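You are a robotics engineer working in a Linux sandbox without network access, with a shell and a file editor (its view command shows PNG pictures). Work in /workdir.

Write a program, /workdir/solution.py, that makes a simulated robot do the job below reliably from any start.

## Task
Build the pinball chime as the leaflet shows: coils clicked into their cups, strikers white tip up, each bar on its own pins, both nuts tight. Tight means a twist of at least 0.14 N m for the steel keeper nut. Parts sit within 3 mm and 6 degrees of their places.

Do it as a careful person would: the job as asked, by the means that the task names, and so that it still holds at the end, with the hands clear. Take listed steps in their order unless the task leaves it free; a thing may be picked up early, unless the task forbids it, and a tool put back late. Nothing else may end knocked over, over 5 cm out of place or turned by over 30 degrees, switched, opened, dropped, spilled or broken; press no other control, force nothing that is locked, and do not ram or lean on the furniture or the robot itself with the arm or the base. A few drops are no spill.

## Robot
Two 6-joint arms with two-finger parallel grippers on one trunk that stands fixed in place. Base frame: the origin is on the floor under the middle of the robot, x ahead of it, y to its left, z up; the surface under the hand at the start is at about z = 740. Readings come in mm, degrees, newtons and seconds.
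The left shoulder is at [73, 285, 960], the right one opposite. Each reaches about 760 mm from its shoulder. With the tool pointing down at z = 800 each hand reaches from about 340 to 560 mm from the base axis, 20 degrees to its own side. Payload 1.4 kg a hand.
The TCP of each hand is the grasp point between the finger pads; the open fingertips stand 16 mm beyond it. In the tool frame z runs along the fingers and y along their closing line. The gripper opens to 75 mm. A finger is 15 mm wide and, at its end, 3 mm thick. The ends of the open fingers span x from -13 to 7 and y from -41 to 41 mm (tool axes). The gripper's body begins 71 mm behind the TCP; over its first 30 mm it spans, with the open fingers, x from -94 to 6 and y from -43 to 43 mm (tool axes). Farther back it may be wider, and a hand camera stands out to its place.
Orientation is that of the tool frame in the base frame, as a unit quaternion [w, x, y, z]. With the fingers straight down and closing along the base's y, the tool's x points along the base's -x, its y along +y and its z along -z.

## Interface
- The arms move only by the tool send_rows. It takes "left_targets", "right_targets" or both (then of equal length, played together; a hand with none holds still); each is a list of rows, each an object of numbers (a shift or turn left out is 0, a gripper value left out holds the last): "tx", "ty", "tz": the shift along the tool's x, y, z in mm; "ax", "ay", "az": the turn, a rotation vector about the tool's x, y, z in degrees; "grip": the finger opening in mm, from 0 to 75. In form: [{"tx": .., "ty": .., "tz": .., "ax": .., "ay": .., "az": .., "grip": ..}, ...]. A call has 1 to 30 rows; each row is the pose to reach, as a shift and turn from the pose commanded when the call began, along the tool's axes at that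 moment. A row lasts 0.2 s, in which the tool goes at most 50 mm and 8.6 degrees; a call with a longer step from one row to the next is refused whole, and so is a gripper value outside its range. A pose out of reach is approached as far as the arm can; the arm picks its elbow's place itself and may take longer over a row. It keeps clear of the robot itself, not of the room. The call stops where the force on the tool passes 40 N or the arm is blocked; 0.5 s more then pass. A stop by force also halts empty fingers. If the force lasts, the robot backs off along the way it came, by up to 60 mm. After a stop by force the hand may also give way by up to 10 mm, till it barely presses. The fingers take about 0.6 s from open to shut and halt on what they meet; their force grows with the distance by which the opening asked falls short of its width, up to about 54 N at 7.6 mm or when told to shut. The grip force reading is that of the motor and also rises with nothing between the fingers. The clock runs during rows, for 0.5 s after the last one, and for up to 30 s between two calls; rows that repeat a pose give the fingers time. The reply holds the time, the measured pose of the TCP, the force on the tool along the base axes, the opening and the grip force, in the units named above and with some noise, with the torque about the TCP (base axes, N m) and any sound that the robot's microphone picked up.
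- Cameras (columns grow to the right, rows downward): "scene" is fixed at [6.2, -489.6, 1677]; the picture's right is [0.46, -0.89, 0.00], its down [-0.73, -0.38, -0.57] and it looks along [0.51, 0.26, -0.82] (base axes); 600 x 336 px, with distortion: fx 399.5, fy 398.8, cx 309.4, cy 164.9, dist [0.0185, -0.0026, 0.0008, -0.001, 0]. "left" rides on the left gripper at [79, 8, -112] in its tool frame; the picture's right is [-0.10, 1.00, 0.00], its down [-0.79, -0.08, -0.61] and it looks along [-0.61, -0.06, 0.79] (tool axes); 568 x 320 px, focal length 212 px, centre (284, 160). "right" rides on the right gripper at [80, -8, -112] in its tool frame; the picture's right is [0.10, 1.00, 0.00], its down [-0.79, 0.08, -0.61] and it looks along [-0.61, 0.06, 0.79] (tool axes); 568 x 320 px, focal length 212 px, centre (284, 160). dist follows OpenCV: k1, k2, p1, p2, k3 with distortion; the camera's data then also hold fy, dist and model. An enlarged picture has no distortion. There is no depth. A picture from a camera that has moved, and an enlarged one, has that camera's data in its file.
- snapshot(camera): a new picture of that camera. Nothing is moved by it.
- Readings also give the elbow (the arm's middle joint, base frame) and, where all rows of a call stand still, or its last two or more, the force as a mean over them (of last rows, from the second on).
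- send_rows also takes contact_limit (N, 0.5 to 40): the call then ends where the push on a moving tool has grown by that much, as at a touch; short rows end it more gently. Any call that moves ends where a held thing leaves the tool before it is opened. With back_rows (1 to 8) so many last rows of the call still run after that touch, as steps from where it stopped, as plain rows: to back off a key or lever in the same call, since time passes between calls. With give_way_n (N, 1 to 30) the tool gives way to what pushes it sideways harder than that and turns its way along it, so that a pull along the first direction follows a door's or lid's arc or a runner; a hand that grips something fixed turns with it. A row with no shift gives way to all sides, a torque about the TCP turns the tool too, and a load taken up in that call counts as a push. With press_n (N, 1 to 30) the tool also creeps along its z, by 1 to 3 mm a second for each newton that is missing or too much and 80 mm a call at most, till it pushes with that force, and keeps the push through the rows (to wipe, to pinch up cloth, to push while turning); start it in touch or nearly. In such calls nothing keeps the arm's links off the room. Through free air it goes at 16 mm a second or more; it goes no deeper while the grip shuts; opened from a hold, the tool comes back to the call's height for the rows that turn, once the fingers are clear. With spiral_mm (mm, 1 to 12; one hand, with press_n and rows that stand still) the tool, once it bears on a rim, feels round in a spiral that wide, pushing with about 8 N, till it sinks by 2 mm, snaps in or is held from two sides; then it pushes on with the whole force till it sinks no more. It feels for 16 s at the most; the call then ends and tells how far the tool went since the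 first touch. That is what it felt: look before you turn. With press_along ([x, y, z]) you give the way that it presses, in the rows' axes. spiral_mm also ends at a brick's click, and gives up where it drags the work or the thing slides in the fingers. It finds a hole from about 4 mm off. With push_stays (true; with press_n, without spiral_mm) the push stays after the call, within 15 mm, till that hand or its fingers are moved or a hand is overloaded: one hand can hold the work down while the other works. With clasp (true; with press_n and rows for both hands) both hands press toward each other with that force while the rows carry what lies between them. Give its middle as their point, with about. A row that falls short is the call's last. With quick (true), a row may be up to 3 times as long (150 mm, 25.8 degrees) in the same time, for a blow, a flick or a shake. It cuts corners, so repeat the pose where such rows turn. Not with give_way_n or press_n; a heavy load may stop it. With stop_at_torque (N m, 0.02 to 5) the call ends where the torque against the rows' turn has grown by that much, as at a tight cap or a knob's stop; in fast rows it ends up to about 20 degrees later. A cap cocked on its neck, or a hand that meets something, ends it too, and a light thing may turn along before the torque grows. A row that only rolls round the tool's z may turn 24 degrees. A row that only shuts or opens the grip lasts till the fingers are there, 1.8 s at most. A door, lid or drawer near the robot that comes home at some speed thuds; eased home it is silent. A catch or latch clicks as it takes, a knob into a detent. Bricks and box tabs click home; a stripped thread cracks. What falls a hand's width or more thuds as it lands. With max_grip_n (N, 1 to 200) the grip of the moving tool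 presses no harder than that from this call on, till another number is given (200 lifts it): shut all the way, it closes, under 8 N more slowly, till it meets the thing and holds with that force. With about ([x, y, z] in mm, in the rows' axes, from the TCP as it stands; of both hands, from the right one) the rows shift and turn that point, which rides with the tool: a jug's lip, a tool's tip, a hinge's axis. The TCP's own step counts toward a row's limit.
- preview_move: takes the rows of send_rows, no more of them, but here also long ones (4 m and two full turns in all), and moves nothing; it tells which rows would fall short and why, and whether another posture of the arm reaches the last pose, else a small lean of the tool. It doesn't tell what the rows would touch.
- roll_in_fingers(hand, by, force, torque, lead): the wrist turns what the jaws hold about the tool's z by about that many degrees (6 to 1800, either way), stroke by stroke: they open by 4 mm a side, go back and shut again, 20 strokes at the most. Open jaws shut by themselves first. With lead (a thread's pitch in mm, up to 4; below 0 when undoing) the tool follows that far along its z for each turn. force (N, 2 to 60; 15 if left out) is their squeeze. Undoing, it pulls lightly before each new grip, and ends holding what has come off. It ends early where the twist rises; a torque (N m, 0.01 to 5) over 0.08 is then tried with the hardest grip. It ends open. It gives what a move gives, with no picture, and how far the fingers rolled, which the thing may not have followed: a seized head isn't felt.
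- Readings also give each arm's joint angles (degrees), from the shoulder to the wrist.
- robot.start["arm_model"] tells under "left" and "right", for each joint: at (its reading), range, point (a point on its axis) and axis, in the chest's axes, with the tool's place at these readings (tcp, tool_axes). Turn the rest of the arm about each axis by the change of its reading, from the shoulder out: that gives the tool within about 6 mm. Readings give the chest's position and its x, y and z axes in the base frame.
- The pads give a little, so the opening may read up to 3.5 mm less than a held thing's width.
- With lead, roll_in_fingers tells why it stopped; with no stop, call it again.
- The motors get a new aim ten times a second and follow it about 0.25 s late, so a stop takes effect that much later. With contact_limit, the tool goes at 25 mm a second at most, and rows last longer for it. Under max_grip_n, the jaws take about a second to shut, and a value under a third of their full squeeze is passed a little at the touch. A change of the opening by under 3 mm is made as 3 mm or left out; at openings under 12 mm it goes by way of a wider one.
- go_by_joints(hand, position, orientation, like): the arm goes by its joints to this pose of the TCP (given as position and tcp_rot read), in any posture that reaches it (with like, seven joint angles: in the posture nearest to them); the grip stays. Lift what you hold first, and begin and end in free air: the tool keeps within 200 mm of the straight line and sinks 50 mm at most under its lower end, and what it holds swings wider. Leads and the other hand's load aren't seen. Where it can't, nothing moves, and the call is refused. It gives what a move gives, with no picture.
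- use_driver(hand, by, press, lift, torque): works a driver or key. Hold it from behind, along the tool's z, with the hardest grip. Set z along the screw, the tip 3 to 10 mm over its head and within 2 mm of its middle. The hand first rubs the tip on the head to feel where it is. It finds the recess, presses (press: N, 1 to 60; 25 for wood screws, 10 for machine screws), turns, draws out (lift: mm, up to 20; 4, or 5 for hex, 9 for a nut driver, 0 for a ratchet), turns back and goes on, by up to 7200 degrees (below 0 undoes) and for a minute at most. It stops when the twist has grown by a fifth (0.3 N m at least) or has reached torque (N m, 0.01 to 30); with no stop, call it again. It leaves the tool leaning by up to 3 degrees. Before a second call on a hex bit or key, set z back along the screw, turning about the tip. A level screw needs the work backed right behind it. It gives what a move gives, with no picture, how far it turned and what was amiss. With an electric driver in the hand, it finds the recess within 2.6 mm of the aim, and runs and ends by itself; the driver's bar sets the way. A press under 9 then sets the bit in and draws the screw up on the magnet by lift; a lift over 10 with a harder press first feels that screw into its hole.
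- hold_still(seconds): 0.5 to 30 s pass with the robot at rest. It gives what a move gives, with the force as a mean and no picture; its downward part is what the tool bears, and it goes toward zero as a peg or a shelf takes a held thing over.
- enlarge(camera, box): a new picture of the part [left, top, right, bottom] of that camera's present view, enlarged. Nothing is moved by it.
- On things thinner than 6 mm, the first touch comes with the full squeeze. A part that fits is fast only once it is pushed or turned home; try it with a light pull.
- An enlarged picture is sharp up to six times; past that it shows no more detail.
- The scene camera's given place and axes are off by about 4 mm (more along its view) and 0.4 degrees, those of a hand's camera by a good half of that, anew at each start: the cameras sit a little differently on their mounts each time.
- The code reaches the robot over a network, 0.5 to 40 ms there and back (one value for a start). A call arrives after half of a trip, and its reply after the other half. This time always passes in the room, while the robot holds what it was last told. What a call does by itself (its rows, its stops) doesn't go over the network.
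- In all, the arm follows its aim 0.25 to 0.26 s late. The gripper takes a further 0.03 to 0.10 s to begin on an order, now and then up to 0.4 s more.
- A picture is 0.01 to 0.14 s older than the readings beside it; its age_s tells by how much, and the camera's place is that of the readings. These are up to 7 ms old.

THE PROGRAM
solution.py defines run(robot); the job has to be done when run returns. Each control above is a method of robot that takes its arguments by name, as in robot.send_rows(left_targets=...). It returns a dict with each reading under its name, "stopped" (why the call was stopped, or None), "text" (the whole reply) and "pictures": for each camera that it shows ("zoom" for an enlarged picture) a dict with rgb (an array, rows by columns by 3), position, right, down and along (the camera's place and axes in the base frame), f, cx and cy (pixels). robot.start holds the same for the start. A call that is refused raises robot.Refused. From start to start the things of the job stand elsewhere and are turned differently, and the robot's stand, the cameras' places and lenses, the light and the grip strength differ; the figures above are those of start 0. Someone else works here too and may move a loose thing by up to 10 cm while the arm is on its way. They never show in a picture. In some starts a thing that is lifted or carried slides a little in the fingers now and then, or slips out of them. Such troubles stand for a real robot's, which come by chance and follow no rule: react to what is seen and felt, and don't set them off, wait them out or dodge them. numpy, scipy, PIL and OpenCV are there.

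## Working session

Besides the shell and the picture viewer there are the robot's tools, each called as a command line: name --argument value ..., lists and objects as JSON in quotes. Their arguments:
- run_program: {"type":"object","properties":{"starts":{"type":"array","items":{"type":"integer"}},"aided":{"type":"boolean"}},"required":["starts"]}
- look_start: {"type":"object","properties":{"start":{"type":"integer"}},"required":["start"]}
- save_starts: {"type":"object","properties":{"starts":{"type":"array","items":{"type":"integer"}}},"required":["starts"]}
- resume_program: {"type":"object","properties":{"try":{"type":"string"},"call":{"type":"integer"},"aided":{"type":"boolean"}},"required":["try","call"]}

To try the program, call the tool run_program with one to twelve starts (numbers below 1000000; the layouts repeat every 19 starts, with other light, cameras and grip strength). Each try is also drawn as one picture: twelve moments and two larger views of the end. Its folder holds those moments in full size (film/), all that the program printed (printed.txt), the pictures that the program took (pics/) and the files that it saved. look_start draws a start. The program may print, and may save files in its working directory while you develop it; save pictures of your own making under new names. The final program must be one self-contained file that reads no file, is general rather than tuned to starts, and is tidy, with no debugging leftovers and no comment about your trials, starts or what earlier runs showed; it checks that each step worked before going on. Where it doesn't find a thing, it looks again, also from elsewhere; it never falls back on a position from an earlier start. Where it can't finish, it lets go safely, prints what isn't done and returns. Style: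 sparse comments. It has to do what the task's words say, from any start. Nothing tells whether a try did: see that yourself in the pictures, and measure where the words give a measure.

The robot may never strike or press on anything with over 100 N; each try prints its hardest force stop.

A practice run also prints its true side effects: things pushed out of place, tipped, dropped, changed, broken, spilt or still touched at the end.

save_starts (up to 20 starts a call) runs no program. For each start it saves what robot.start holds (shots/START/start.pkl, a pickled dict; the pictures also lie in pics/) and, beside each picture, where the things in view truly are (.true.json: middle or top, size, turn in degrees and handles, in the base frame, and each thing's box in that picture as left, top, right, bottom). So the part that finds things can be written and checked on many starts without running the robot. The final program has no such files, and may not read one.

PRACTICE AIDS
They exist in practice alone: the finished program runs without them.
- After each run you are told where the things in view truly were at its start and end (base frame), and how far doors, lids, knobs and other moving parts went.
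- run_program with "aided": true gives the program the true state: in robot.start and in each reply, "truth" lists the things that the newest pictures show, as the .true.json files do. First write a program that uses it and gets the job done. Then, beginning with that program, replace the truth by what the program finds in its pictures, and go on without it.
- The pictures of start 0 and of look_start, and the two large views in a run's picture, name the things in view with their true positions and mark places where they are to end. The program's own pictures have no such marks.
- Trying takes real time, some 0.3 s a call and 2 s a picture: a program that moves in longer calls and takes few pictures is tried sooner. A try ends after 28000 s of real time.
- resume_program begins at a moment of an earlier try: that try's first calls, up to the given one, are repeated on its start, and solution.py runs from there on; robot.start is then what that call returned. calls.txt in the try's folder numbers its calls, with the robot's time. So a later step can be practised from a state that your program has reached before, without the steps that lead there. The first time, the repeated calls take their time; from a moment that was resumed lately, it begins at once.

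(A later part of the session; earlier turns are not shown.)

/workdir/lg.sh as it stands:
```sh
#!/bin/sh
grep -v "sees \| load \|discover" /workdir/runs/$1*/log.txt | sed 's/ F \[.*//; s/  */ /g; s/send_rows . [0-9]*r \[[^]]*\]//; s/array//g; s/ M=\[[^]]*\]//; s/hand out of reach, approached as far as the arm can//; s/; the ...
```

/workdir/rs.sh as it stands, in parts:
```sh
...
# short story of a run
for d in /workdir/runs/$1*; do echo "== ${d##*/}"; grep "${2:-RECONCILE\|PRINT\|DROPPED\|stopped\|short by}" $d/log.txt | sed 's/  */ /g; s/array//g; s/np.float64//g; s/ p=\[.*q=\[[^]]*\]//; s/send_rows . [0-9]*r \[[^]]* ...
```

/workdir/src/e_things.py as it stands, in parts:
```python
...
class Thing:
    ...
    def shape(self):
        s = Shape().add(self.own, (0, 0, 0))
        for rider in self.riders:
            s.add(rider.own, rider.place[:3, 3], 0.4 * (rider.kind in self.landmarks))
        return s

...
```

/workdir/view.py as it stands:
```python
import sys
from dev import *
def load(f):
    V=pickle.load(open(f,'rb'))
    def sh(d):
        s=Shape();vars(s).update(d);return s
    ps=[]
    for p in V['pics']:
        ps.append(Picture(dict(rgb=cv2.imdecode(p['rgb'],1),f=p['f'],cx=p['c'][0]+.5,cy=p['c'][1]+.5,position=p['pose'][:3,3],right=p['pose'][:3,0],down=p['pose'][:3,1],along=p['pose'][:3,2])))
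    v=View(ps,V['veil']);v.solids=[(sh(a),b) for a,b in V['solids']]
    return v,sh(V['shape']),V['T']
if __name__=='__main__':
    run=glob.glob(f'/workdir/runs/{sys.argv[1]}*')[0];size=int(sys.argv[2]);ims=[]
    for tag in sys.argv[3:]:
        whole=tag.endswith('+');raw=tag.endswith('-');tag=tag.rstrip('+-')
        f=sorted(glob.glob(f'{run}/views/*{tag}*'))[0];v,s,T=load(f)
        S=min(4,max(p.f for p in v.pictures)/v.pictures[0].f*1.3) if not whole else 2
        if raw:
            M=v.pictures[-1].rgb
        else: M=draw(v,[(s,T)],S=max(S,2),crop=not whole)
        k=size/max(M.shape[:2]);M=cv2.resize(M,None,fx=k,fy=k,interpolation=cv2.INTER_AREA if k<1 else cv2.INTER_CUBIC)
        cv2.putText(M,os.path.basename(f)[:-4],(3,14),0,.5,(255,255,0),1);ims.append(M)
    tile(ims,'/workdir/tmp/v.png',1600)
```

```bash
cd /workdir; f(){ sed 's/  */ /g; s/array//g; s/send_rows//; s/ M=\[[^]]*\]//; s/hand out of reach, approached as far as the arm can//' runs/038_start$1/log.txt | grep -v " wait\|^ File\|^ [a-z]\|discover\|~~\|CHECKP"; }; echo == 153; f 153 | awk '/DROPPED nut/,0' | cut -c1-190 | head -8;  echo == 162;  f 162 | awk '/striker FAILED/,0' | cut -c1-180 | tail -14; echo == 160; f 160 | awk '/DROPPED striker/,/PRINT Try/' | grep -v sees | cut -c1-250 | head -14; f 160 | awk '/DROPPED nut/,0' | cut -c1-150 | head -3;  f 160 | grep -B3 "DROPPED nut" | cut -c1-150
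```

```text
== 153
DROPPED nut
 #371 CANDS nut 170 ['0.58/0.55 l47 [ 534. -164. 767.]', '0.57/0.52 l0 [ 531. -165. 768.]'] truth []
 #374 CANDS nut 18 [] truth [([528.0, -151.0, 771.0], 90)]
 #384 CANDS nut 170 ['0.80/0.02 l47 [ 638. -231. 771.]', '0.60/0.08 l90 [618. -96. 771.]'] truth []
 #393 CANDS nut 170 ['0.77/0.70 l90 [ 529. -163. 771.]', '0.63/0.54 l0 [ 530. -162. 768.]', '0.56/0.44 l47 [ 533. -160. 766.]'] truth []
 #396 CANDS nut 18 [] truth [([528.0, -151.0, 771.0], 90)]
 #406 CANDS nut 170 ['0.56/0.49 l0 [ 531. -163. 768.]', '0.56/0.48 l90 [ 527. -161. 771.]', '0.56/0.07 l90 [478. 13. 750.]'] truth []
 #409 CANDS nut 18 [] truth [([528.0, -151.0, 771.0], 90)]
== 162
 #314 r sees nut 0.87 n=82 d=[ 0.02 -0.03 0.16 0. 0.02 0. ] at [ 401.52 -212.2 761.14 -0.04 -0.03 -82.7 ]
 #318 r sees parts block 0.88 n=481 d=[ 0.26 0.01 -0.07 0.08 0.02 -0.1 ] at [ 470.44 -238.93 739.92 0.01 -0.08 -82.81]
 #318 r sees nut 0.90 n=82 d=[ 0.02 -0.04 0.21 0.01 0.03 0. ] at [ 401.46 -212.45 761.03 0.04 -0.07 -82.81]
 #322 r sees parts block 0.88 n=481 d=[-0.67 0.08 -0.15 0. 0.13 0.09] at [ 470.39 -238.55 739.8 0.08 0.01 -82.76]
 #322 r sees nut 0.91 n=82 d=[0. 0.01 0.2 0.01 0.03 0. ] at [ 401.4 -212.18 760.97 0.11 0.02 -82.76]
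 #326 r sees parts block 0.84 n=448 d=[ 1.29 0.26 0.22 -0.03 -0.19 -0.21] at [ 470.67 -239.55 739.96 -0.08 -0.1 -82.93]
 #326 r sees nut 0.95 n=53 d=[-1.49 -0.32 0.09 -0.02 -0. 0. ] at [ 401.27 -211.47 760.97 -0.1 -0.09 -82.93]
 #328 t=352.2  r 8r [ -9.6 1.2 -56.9 0. 0. 0. ] p=[401.4, -197.7, 853.7] F=[-1.5, -0.7, -2.4] w=15.1 gf=0.0 q=[16.7, 24.5, 0.0, 103.1, 42.8, 90.5, 1.4] stopped in row 6 (right hand
 #329 t=354.1  r 11r [-32.2 31.2 -15.5 -2.2 45.5 0.8] p=[416.9, -174.1, 864.4] F=[-4.6, -2.0, 0.5] w=0.0 gf=6.4 q=[18.2, 55.5, 0.0, 54.4, 86.5, 88.0, 2.9] ['right : row 7 (row 7: j
Traceback (most recent call last):
<run_path>.Lost: the nut was lost from sight

#329 PRINT nut FAILED the nut was lost from sight
 #330 TRUTH steel keeper nut [ 406. -203. 770.] -114.0 45
== 160
DROPPED striker
 #188 CANDS striker 170 ['0.68/0.61 l89 [ 483. -154. 766.]'] truth []
 #191 CANDS striker 18 ['0.78/0.74 l89 [ 482. -152. 766.]', '0.65/0.50 l90 [ 490. -151. 765.]'] truth [([489.0, -148.0, 767.0], 90)]
#191 PLAN striker [ 509.77 -151.18 765.89] right merit 0.42 tilt -85 [ 7.97 0. 13.7 ] VIA (([393.95, -24.16, 745.5 ]), 90, 120) 8.2 s
 #212 TRUTH chime striker [386. 0. 844.] -150.0 92
 #215 load striker True 0.91 n=65 d=[-0.14 0.03 0.01 -0.2 0.21 0. ] y=[32.82 -0.3 7.21]
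 #219 load striker True 0.80 n=65 d=[-0.02 -0.06 -0.08 -0.13 -0.17 0. ] y=[32.75 -0.26 7.37]
 #225 TRUTH chime striker [387. 0. 745.] -150.0 90
 #226 PUT tilt 5 heading -60
 #236 CANDS striker 170 ['0.62/0.61 l90 [379. -1. 746.]'] truth []
 #239 CANDS striker 18 ['0.81/0.79 l90 [379. -0. 747.]', '0.81/0.79 l90 [379. -0. 747.]', '0.70/0.49 l90 [384. -7. 746.]', '0.56/0.47 l90 [376. 5. 746.]'] truth [([387.0, 0.0, 745.0], 90)]
#239 PLAN striker [393.44 -24.46 746.38] left merit 0.48 tilt -45 [ 5.66 0. 51.66] VIA (([390., 260., 740.]), 0, 26) 11.4 s
 #269 TRUTH chime striker [385. 257. 905.] 15.0 4
 #273 load striker True 0.74 n=18 d=[-1.77 -3.91 -9.83 -1.96 1.55 0. ] y=[-19.87 -12.47 34.84]
DROPPED nut
 #426 CANDS nut 170 [] truth []
 #435 CANDS nut 170 ['0.61/0.31 l90 [ 592. -106. 771.]', '0.85/0.05 l0 [499. 83. 747.]', '0.82/0.00 l47 [501. 87. 749.]', '0.70/0.10 l90 [503. 88. 750
 #413 r sees nut 0.94 n=53 d=[ 0.12 0.12 0.11 0. -0.01 -0. ] at [ 467.61 -134.88 761.09 0.15 -0.02 -85.08]
 #417 TRUTH steel keeper nut [151. -98. 56.] -34.0 87
 #417 t=519.6  r 2r [ 0. 0. 0. 0. 0. 0. 40.] p=[418.6, -74.7, 862.1] F=[1.9, -0.4, -0.6] w=39.9 gf=0.2 q=[37.6, 13.7, 0.0, 131.8, -14.7, 107.9, 15.2] 
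DROPPED nut
```

```bash
cd /workdir; sed 's/  */ /g; s/array//g; s/send_rows//' runs/038_start160/log.txt | awk '/#239 PLAN/,/PRINT Try/' | cut -c1-170 | tail -12; sed 's/  */ /g' runs/038_start162/log.txt | grep "#328 \|#329 " | cut -c150-420; ls runs/038_start160/views | awk '$0>"0255" && $0<"0290"'; ls runs/038_start153/pics | awk '/^37[34]|^39[56]/'; python3 view.py 038_start160 420 0267_str+ 0273_load+; python3 -c "
import cv2,glob,numpy as np
a=cv2.imread('tmp/v.png');f=[cv2.resize(cv2.imread(g),(420,237)) for n in (374,396) for g in glob.glob(f'runs/038_start153/pics/{n}_*.png')]
f=np.hstack(f);w=max(a.shape[1],f.shape[1]);p=lambda m:np.pad(m,((0,0),(0,w-m.shape[1]),(0,0)))
cv2.imwrite('tmp/v.png',np.vstack([p(a),p(f)]))"
```

```text
#239 PLAN striker [393.44 -24.46 746.38] left merit 0.48 tilt -45 [ 5.66 0. 51.66] VIA (([390., 260., 740.]), 0, 26) 11.4 s
 #244 l sees striker 0.81 n=77 d=[ 0.01 -0.77 0.33 0.44 -0.41 0. ] at [393.95 -23.78 746.37 -89.8 52.25 90.99]
 #248 l sees striker 0.85 n=96 d=[ 0.56 -0.72 0.73 -0.1 0.73 -0. ] at [394.21 -22.79 745.82 -90.54 52.58 90.58]
 #251 wait
 #253 l sees striker 0.87 n=95 d=[ 0.12 0.7 -1.27 -0. 0.38 0. ] at [394.23 -24.24 745.7 -90.9 52.78 90.33]
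 #257 l sees striker 0.85 n=95 d=[-0.17 0.63 -0.98 0.03 0.25 0. ] at [394.17 -25.4 745.87 -91.11 52.93 90.15]
 #261 l sees striker 0.86 n=95 d=[ 0.24 0.08 0.04 -0. -0.06 -0. ] at [394.08 -25.41 745.64 -91.05 52.9 90.19]
 #266 l sees striker 0.71 n=28 d=[ 0.64 8.76 -22.67 -3.13 -0.14 0.02] at [397.71 -49.45 745.22 -93.07 50.77 92.46]
 #269 TRUTH chime striker [385. 257. 905.] 15.0 4
 #273 load striker True 0.74 n=18 d=[-1.77 -3.91 -9.83 -1.96 1.55 0. ] y=[-19.87 -12.47 34.84]
 #277 load striker True 0.73 n=17 d=[ 0.07 -0.04 -0. -0.01 -0.03 -0. ] y=[-19.9 -12.5 34.81]
#286 PRINT Trying again: the striker did not get down to the table.
.5, 0.0, 103.1, 42.8, 90.5, 1.4] stopped in row 6 (right hand): the held thing left the tool; the commanded pose is now the measured one 
, 55.5, 0.0, 54.4, 86.5, 88.0, 2.9] ['right hand out of reach, approached as far as the arm can: row 7 (row 7: joint 4 at its end (1 is at the shoulder); short by 7.0 mm and 6.0 degrees)']

0257_striker.pkl
0261_striker.pkl
0266_striker.pkl
0273_load.pkl
0277_load.pkl
373_zoom.json
373_zoom.png
374_zoom.json
374_zoom.png
396_zoom.json
396_zoom.pngTraceback (most recent call last):
  File "/workdir/view.py", line 16, in <module>
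    f=sorted(glob.glob(f'{run}/views/*{tag}*'))[0];v,s,T=load(f)
      ~~~~~~~~~~~~~~~~~~~~~~~~~~~~~~~~~~~~~~~~~^^^
IndexError: list index out of range
```

```bash
cd /workdir && ls && wc -l src/*.py && cat mk.sh && cat src/a_geo.py src/b_vis.py
```

```text
__pycache__
ba0.py
cal1.py
cal2.py
cal3.py
cal4.py
dev.py
e1.py
e10.py
e11.py
e12.py
e13.py
e14.py
e15.py
e16.py
e17.py
e2.py
e3.py
e4.py
e5.py
e6.py
e7.py
e8.py
e9.py
ed.py
f1.py
f2.py
f3.py
hook.py
id1.py
id2.py
k2.py
kin.py
lay.py
lg.sh
mk.sh
mont.py
mos.py
p1.py
pics
q1.py
q10.py
q11.py
q12.py
q13.py
q14.py
q15.py
q2.py
q3.py
q4.py
q5.py
q6.py
q7.py
q8.py
q9.py
r1.py
r2.py
rs.sh
runs
s1.py
s2.py
sc.py
shots
solution.py
src
src_027
src_028
src_031
src_034
start0
t1.py
tmp
view.py
  106 src/a_geo.py
  327 src/b_vis.py
  152 src/c_parts.py
  314 src/d_arm.py
  161 src/e_things.py
  272 src/f_bench.py
  485 src/g_job.py
 1817 total
#!/bin/sh
cd /workdir; cat src/*.py hook.py "$@" > solution.py; python3 -m py_compile solution.py
"""Builds the pinball chime: coils, strikers, bars, keeper strip, nuts.

Every pick and every placement is servoed with a hand camera: edge models of the parts are
fitted to its pictures, so the held part and its seat are measured in the same view.
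"""
from collections import namedtuple
from contextlib import suppress

import cv2
import numpy as np
from scipy.spatial import ConvexHull, cKDTree
from scipy.spatial.transform import Rotation

UP = np.array([0.0, 0.0, 1.0])


# ---------------------------------------------------------------- poses

def rot(v):
    return cv2.Rodrigues(np.radians(np.asarray(v, float)))[0]


def rotvec(R):
    return Rotation.from_matrix(R[:3, :3]).as_rotvec(degrees=True)


def pose(p=(0, 0, 0), R=None):
    T = np.eye(4)
    T[:3, 3] = p
    if R is not None:
        T[:3, :3] = R
    return T


def flat(x, y, z, yaw=0.0):
    return pose((x, y, z), rot((0, 0, yaw)))


def inv(T):
    return pose(-T[:3, :3].T @ T[:3, 3], T[:3, :3].T)


def apply(T, P):
    return np.asarray(P, float) @ T[:3, :3].T + T[:3, 3]


def nudge(T, d):
    """T shifted and turned along its own axes."""
    return T @ pose(d[:3], rot(d[3:]))


def gap(A, B):
    """The nudge that takes A to B."""
    D = inv(A) @ B
    return np.r_[D[:3, 3], rotvec(D)]


def unit(v):
    v = np.asarray(v, float)
    return v / np.maximum(np.linalg.norm(v, axis=-1, keepdims=True), 1e-9)


def norm(v):
    return float(np.linalg.norm(v))


def wrap(a, period=360.0):
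    return (a + period / 2) % period - period / 2


def yaw_of(T):
    return float(np.degrees(np.arctan2(T[1, 0], T[0, 0])))


def lean_of(T):
    return float(np.degrees(np.arccos(np.clip(T[2, 2], -1, 1))))


def bearing(v):
    return float(np.degrees(np.arctan2(v[1], v[0])))


def downward(heading, tilt):
    """Tool axes: the fingers point down, leaning by tilt toward heading, and close level."""
    return rot((0, 0, heading)) @ rot((0, -tilt, 0)) @ np.diag([-1.0, 1.0, -1.0])


def heading_of(T):
    return bearing(T[:3, 1]) - 90


def tilt_of(T):
    return float(np.degrees(np.arctan2(-T[2, 0], -T[2, 2])))


def raised(T, dz):
    return pose((0, 0, dz)) @ T


def yawed(T, angles):
    return [flat(0, 0, 0, angle) @ T for angle in angles]


def lying(T):
    return abs(T[2, 2]) < 0.85


# ---------------------------------------------------------------- edge models

# How a surface differs from what lies beside it: brightness, red over green, yellow over blue.
LIGHT, DARK, RED, YELLOW, ANY = (1, 0, 0), (-1, 0, 0), (0, 1, 0), (0, 0, 1), (0, 0, 0)
CHANNELS = np.array([[1 / 3, 1 / 3, 1 / 3], [1, -1, 0], [0.5, 0.5, -1]], np.float32)
FAR, BOTH, NEAR = 1, 0, -1


class Shape:
    """Edge samples and occluding solids of an upright thing, in its own axes."""

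    def __init__(self):
        self.marks = np.zeros((0, 14))
        self.walls = np.zeros((0, 9))
        self.rods = np.zeros((0, 5))
        self.boxes = np.zeros((0, 6))

    def mark(self, points, tangent, outward, tone, side=BOTH, weight=1.0):
        n = len(points)
        rows = [np.broadcast_to(np.asarray(v, float), (n, 3)) for v in (points, tangent, outward, tone)]
        self.marks = np.vstack([self.marks, np.c_[np.hstack(rows), np.full(n, side), np.full(n, weight)]])

    def circle(self, x, y, z, r, tone, side=BOTH, hole=False, weight=1.0, n=None):
        n = n or int(np.clip(round(r) * 4, 16, 40))
        a = (np.arange(n) + 0.5) * 2 * np.pi / n
        out = np.c_[np.cos(a), np.sin(a), 0 * a]
        self.mark(out * r + (x, y, z), np.cross(UP, out), -out if hole else out, tone, side, weight)

    def line(self, a, b, outward, tone, side=BOTH, step=5.0, weight=1.0):
        a, b = np.array(a, float), np.array(b, float)
        n = max(2, round(norm(b - a) / step))
        self.mark(a + ((np.arange(n) + 0.5) / n)[:, None] * (b - a), unit(b - a), outward, tone, side, weight)

    def outline(self, x, y, z, w, l, corner, tone, side=BOTH, step=5.0, weight=1.0):
        c = np.array([x, y, z], float)
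        for s in (-1, 1):
            ends = min(step, (w - 2 * corner) / 5), min(step, (l - 2 * corner) / 5)
            self.line(c + (corner - w / 2, s * l / 2, 0), c + (w / 2 - corner, s * l / 2, 0),
                      (0, s, 0), tone, side, ends[0], weight)
            self.line(c + (s * w / 2, corner - l / 2, 0), c + (s * w / 2, l / 2 - corner, 0),
                      (s, 0, 0), tone, side, ends[1], weight)

    def wall(self, x, y, z0, z1, r, tone, n=5, weight=1.0):
        zs = z0 + (np.arange(n) + 0.5) / n * (z1 - z0)
        self.walls = np.vstack([self.walls] + [(x, y, z, r, s, *tone, weight) for z in zs for s in (-1, 1)])

    def rod(self, x, y, z0, z1, r):
        self.rods = np.vstack([self.rods, (x, y, z0, z1, r)])

    def box(self, x, y, z0, z1, w, l):
        self.boxes = np.vstack([self.boxes, (x - w / 2, y - l / 2, z0, x + w / 2, y + l / 2, z1)])

    def add(self, other, at, weight=1.0):
        """Includes another shape, shifted by at."""
        x, y, z = at
        marks, walls = other.marks.copy(), other.walls.copy()
        marks[:, :3] += at
        walls[:, :3] += at
        marks[:, -1] *= weight
        walls[:, -1] *= weight
        if weight:
            self.marks, self.walls = np.vstack([self.marks, marks]), np.vstack([self.walls, walls])
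        self.rods = np.vstack([self.rods, other.rods + (x, y, z, z, 0)])
        self.boxes = np.vstack([self.boxes, other.boxes + (x, y, z, x, y, z)])
        return self

    def cloud(self):
        """Points on the solids' tops and sides."""
        points = []
        for x, y, z0, z1, r in self.rods:
            a = np.linspace(0, 2 * np.pi, int(r) + 4, endpoint=False)
            points += [np.c_[x + k * np.cos(a), y + k * np.sin(a), 0 * a + z]
                       for k, z in [(r, z) for z in np.arange(z1, z0, -6.0)] + [(r / 2, z1)]]
        for x0, y0, _, x1, y1, z in self.boxes:
            grid = np.meshgrid(*(np.linspace(a, b, int((b - a) / 8) + 2) for a, b in ((x0, x1), (y0, y1))), z)
            points.append(np.reshape(grid, (3, -1)).T)
        return np.vstack(points)

    def corners(self):
        low, high = self.marks[:, :3].min(0), self.marks[:, :3].max(0)
        return np.array([(x, y, z) for x in (low[0], high[0]) for y in (low[1], high[1]) for z in (0, high[2])])

    def edges(self, eye):
        """Points, tangents, outward ways, tones, weights, and which of them face the eye."""
        m, w = self.marks, self.walls
        facing = np.sum(unit(m[:, :3] - eye) * m[:, 6:9], 1)
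        shown = (m[:, 12] == BOTH) | (facing * m[:, 12] > 0.03)
        to_eye = eye[:2] - w[:, :2]
        a = np.arctan2(to_eye[:, 1], to_eye[:, 0])
        a = a + w[:, 4] * np.arccos(np.minimum(w[:, 3] / np.maximum(np.hypot(*to_eye.T), 1e-6), 1))
        out = np.c_[np.cos(a), np.sin(a), 0 * a]
        return (np.vstack([m[:, :3], w[:, :3] + out * w[:, 3:4]]),
                np.vstack([m[:, 3:6], np.tile(UP, (len(w), 1))]), np.vstack([m[:, 6:9], out]),
                np.vstack([m[:, 9:12], w[:, 5:8]]), np.r_[m[:, 13], w[:, 8]],
                np.r_[shown, np.hypot(*to_eye.T) > 2 * w[:, 3]])

    def hides(self, P, eye, grow=-0.2):
        """Which points a solid hides from the eye."""
        D = eye - P
        D = np.where(np.abs(D) < 1e-6, 1e-6, D)[:, None]
        P = P[:, None]
        r = self.rods
        o = P[..., :2] - r[:, :2]
        a, b = np.sum(D[..., :2] ** 2, -1), np.sum(o * D[..., :2], -1)
        root = b * b - a * (np.sum(o * o, -1) - (r[:, 4] + grow) ** 2)
        half = np.sqrt(np.maximum(root, 0))
        t0, t1 = (r[:, 2] - grow - P[..., 2]) / D[..., 2], (r[:, 3] + grow - P[..., 2]) / D[..., 2]
        first = np.maximum(np.maximum((-b - half) / a, np.minimum(t0, t1)), 0)
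        last = np.minimum(np.minimum((-b + half) / a, np.maximum(t0, t1)), 1)
        hidden = ((root > 0) & (first < last)).any(1)
        t0, t1 = (self.boxes[:, :3] - grow - P) / D, (self.boxes[:, 3:] + grow - P) / D
        first, last = np.minimum(t0, t1).max(-1), np.maximum(t0, t1).min(-1)
        return hidden | (np.maximum(first, 0) < np.minimum(last, 1)).any(1)


# ---------------------------------------------------------------- pictures

class Picture:
    def __init__(self, data):
        self.rgb = np.asarray(data["rgb"])
        self.f, self.c = float(data["f"]), np.array([data["cx"], data["cy"]], float) - 0.5
        self.size = np.array(self.rgb.shape[1::-1])
        self.tones = cv2.GaussianBlur(self.rgb.astype(np.float32) @ CHANNELS.T, (0, 0), 0.8)
        U, _, V = np.linalg.svd(np.array([data["right"], data["down"], data["along"]], float).T)
        self.pose = pose(data["position"], U @ V)

    def project(self, X):
        return self.f * X[..., :2] / np.maximum(X[..., 2:], 1e-3) + self.c

    def holds(self, X, margin):
        uv = self.project(X)
        return (X[..., 2] > 10) & (uv >= margin).all(-1) & (uv <= self.size - 1 - margin).all(-1)

    def sample(self, uv):
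        uv = uv.astype(np.float32)
        return cv2.remap(self.tones, uv[..., 0], uv[..., 1], cv2.INTER_LINEAR, borderMode=cv2.BORDER_REPLICATE)


class View:
    """Pictures from one camera place, and what is known to stand in the way."""

    def __init__(self, pictures, veil=()):
        self.pictures = sorted(pictures, key=lambda p: p.f)
        self.veil = list(veil)
        self.solids = []

    def veiled(self, X):
        u = X[:, :2] / np.maximum(X[:, 2:], 1e-3)
        hidden = np.zeros(len(X), bool)
        for hull in self.veil:
            e = np.roll(hull, -1, 0) - hull
            d = u[:, None] - hull
            hidden |= (e[:, 0] * d[..., 1] - e[:, 1] * d[..., 0] >= 0).all(1)
        return hidden

    def blocked(self, X):
        hidden = self.veiled(X)
        for shape, T in self.solids:
            back = inv(T)
            hidden |= shape.hides(apply(back, X), back[:3, 3], 1.0)
        return hidden

    def source(self, X, margin=4):
        """For each point the sharpest picture that shows it, or -1."""
        which = np.full(X.shape[:-1], -1)
        for k, picture in enumerate(self.pictures):
            which[picture.holds(X, margin)] = k
        return which

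    def tones(self, X):
        which = self.source(X, 0)
        out = np.zeros(X.shape, np.float32)
        for k, picture in enumerate(self.pictures):
            if (which == k).any():
                out[which == k] = picture.sample(picture.project(X))[which == k]
        return out, which

    def skin(self, T, r, heights):
        """Brightness on the near side of a cylinder, by height and angle; NaN where it is not seen."""
        a = np.radians(bearing(inv(T)[:3, 3]) + np.arange(-60, 61, 3))
        X = apply(T, np.dstack(np.broadcast_arrays(r * np.cos(a), r * np.sin(a), np.array(heights)[:, None])))
        tones, which = self.tones(X)
        tones[(which < 0) | self.blocked(X.reshape(-1, 3)).reshape(which.shape)] = np.nan
        return tones[..., 0]

    def visible(self, shape, T):
        """The edge samples of a shape at T (camera axes) that can be seen."""
        eye = inv(T)[:3, 3]
        P, tangent, out, tone, weight, shown = shape.edges(eye)
        X = apply(T, P)
        u = X[:, :2] / np.maximum(X[:, 2:], 1e-3)
        along, across = ((v @ T[:3, :3].T) for v in (tangent, out))
        along, across = (v[:, :2] - u * v[:, 2:] for v in (along, across))
        normal = unit(along[:, ::-1] * (1, -1))
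        normal *= np.where(np.sum(normal * across, 1) < 0, -1, 1)[:, None]
        shown = shown & (self.source(X) >= 0) & (np.hypot(*along.T) > 0.15)
        k = np.flatnonzero(shown)
        k = k[~(shape.hides(P[k] + 0.4 * out[k], eye) | self.blocked(X[k]))]
        return k, P[k], X[k], normal[k], tone[k], weight[k]

    def find_edges(self, X, normal, tone, reach):
        """Offsets (mm) and strengths of the likeliest steps across each expected edge."""
        offset, strength = np.zeros((len(X), 4)), np.zeros((len(X), 4))
        which, grain = self.source(X), np.ones(len(X))
        for k, picture in enumerate(self.pictures):
            i = np.flatnonzero(which == k)
            if not len(i):
                continue
            grain[i] = X[i, 2] / picture.f
            half = int(np.clip(reach / np.median(grain[i]), 3, 50)) + 2
            s = np.arange(-half, half + 1)
            uv = picture.project(X[i])[:, None] + s[:, None] * normal[i, None]
            side = 1.5 * normal[i, None, ::-1] * (1, -1)
            line = (picture.sample(uv) + picture.sample(uv + side) + picture.sample(uv - side)) / 3
            step = (line[:, :-2] - line[:, 2:]) / (line[:, 1:-1, :1] + 25)
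            r = np.where(tone[i].any(1)[:, None], np.sum(step * tone[i, None], -1),
                         np.sqrt(np.sum(step ** 2 * (1, 0.5, 0.3), -1)))
            a, b, c = r[:, :-2], r[:, 1:-1], r[:, 2:]
            peak = np.where((b > a) & (b >= c) & (b > 0), b, 0)
            peak = peak * (peak > 0.3 * cv2.dilate(peak, np.ones((1, 9), np.uint8)))
            place = s[2:-2] + 0.5 * (a - c) / np.minimum(a - 2 * b + c, -1e-6)
            best = np.argsort(-peak * np.exp(-(s[2:-2] / half) ** 2), 1)[:, :4]
            peak = np.take_along_axis(peak, best, 1)
            offset[i] = np.where(peak > 0, np.take_along_axis(place, best, 1), 0) * grain[i, None]
            strength[i] = peak ** 3 / (peak ** 3 + 0.055 ** 3)
        return offset, strength, grain


class Fit:
    """A shape's pose in camera axes, refined on the edges of a view.

    sigma is the trust in the start pose along the shape's axes (mm, degrees), about pivot.
    score is the share of the visible edges that was found; whole, the share of all edges of the worse half.
    """

    def __init__(self, view, shape, T, sigma, reach, pivot=(0, 0, 0)):
        self.T, self.score, self.whole, self.count, self.info = T, 0.0, 0.0, 0, np.zeros((6, 6))
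        shift = pose(pivot)
        start, prior = T @ shift, np.diag(1 / np.asarray(sigma, float) ** 2)
        T, width = start, reach / 2
        for _ in range(14):
            _, P, X, normal, tone, weight = view.visible(shape, T @ inv(shift))
            if len(P) < 6:
                return
            offset, strength, grain = view.find_edges(X, normal, tone, 2.5 * width)
            sharp = 0.1 + 0.7 * grain
            way = np.c_[normal, -np.sum(normal * X[:, :2], 1) / X[:, 2]] @ T[:3, :3]
            J = np.c_[way, np.radians(np.cross(P - pivot, way))]
            away, d = gap(start, T), np.zeros(6)
            spread = np.maximum(width, sharp)[:, None]
            for _ in range(4):
                like = strength * np.exp(-0.5 * ((offset - (J @ d)[:, None]) / spread) ** 2)
                total = like.sum(1)
                aim = (like * offset).sum(1) / np.maximum(total, 1e-9)
                w = weight * total / (total + 0.25) / np.maximum(0.4 * width, sharp) ** 2 / 4
                info = J.T @ (J * w[:, None])
                d = np.linalg.solve(info + prior, J.T @ (w * aim) - prior @ away)
            T = nudge(T, d)
            if width < 0.2 and np.abs(J @ d).mean() < 0.02:
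                break
            width *= 0.6
        near = weight * (strength * np.exp(-0.5 * ((offset - (J @ d)[:, None]) / (1.3 * sharp[:, None])) ** 2)).max(1)
        self.T, self.info, self.count = T @ inv(shift), info, len(P)
        self.score = float(near.sum() / weight.sum())
        eye = inv(self.T)[:3, 3]
        every, _, out, _, weights, shown = shape.edges(eye)
        shown &= ~shape.hides(every + 0.4 * out, eye)
        axis = int(np.argmax(np.ptp(every, axis=0) * (1, 1.2, 1)))
        seen, every = (Q[:, axis] - (every[:, axis].min() + every[:, axis].max()) / 2 for Q in (P, every))
        self.whole = min(near @ (k * seen > 0) / max(weights @ (shown & (k * every > 0)), 1) for k in (-1, 1))


def seek(view, camera, shape, centre, reach, poses, cell, count=6):
    """Likely places within reach of centre for a shape in one of the poses, by edge matching on level planes."""
    eye = camera[:3, 3] - centre
    pad = int(np.hypot(*apply(poses[0], shape.corners())[:, :2].T).max() / cell) + 3
    n = int(reach / cell)
    grid = np.arange(-n - pad, n + pad + 1) * cell
    gx, gy = np.meshgrid(grid + centre[0], grid + centre[1])
    slopes, maps = {}, {}

    def response(z, tone, sector):
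        if z not in slopes:
            X = apply(inv(camera), np.dstack([gx, gy, np.full(gx.shape, centre[2] + z)]))
            tones, which = view.tones(X)
            seen = np.where(view.veiled(X.reshape(-1, 3)).reshape(gx.shape), 0, which + 1).astype(np.uint8)
            box = np.ones((3, 3), np.uint8)
            whole = (seen > 0) & (cv2.dilate(seen, box) == cv2.erode(seen, box))
            scale = whole[..., None] / (cv2.blur(tones[..., 0], (3, 3))[..., None] + 25) / 4
            slopes[z] = [(cv2.Sobel(tones, -1, *d) * scale).astype(np.float32) for d in ((1, 0), (0, 1))], seen > 0
        if (z, tone, sector) not in maps:
            (sx, sy), seen = slopes[z]
            c, s = np.float32(np.cos(sector * np.pi / 8)), np.float32(np.sin(sector * np.pi / 8))
            across, along = -(c * sx + s * sy), c * sy - s * sx
            if any(tone):
                r = across @ np.float32(tone) - 1.2 * np.abs(along @ np.float32(tone))
            else:
                w = np.float32((1, 0.5, 0.3))
                r = np.sqrt(across ** 2 @ w) - 1.2 * np.sqrt(along ** 2 @ w)
            r = cv2.dilate(np.clip(r * 120, 0, 12).astype(np.uint8), np.ones((3, 3), np.uint8))
            maps[z, tone, sector] = np.where(seen, r, 4).astype(np.uint16)
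        return maps[z, tone, sector]

    best, which = np.zeros((2 * n + 1,) * 2), np.zeros((2 * n + 1,) * 2, int)
    for k, T in enumerate(poses):
        local = apply(inv(T), eye)
        P, tangent, out, tones, weight, shown = shape.edges(local)
        share = np.cumsum(weight * (shown & ~shape.hides(P + 0.4 * out, local) & (np.abs(tangent @ T[2, :3]) < 0.8)))
        used = np.searchsorted(share, (np.arange(140) + 0.5) / 140 * share[-1])
        P, tangent, out = apply(T, P[used]), tangent[used] @ T[:3, :3].T, out[used] @ T[:3, :3].T
        ray = (P - eye) / (P - eye)[:, 2:]
        normals = np.cross(tangent - ray * tangent[:, 2:], UP)
        normals *= np.where(np.sum(normals * (out - ray * out[:, 2:]), 1) < 0, -1, 1)[:, None]
        total = np.zeros(best.shape, np.uint16)
        for p, normal, tone in zip(P, normals, tones[used]):
            i, j = np.round(p[:2] / cell).astype(int) + pad
            r = response(round(p[2] / cell) * cell, tuple(tone), round(bearing(normal) / 22.5) % 16)
            total += r[j:j + 2 * n + 1, i:i + 2 * n + 1]
        total = cv2.blur(total.astype(np.float32), (3, 3))
        which, best = np.where(total > best, k, which), np.maximum(total, best)
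    found = []
    for _ in range(count):
        j, i = np.unravel_index(best.argmax(), best.shape)
        found.append(pose(centre + cell * np.array([i - n, j - n, 0])) @ poses[which[j, i]])
        cv2.circle(best, (int(i), int(j)), int(3 + 4 / cell), 0, -1)
    return found
```

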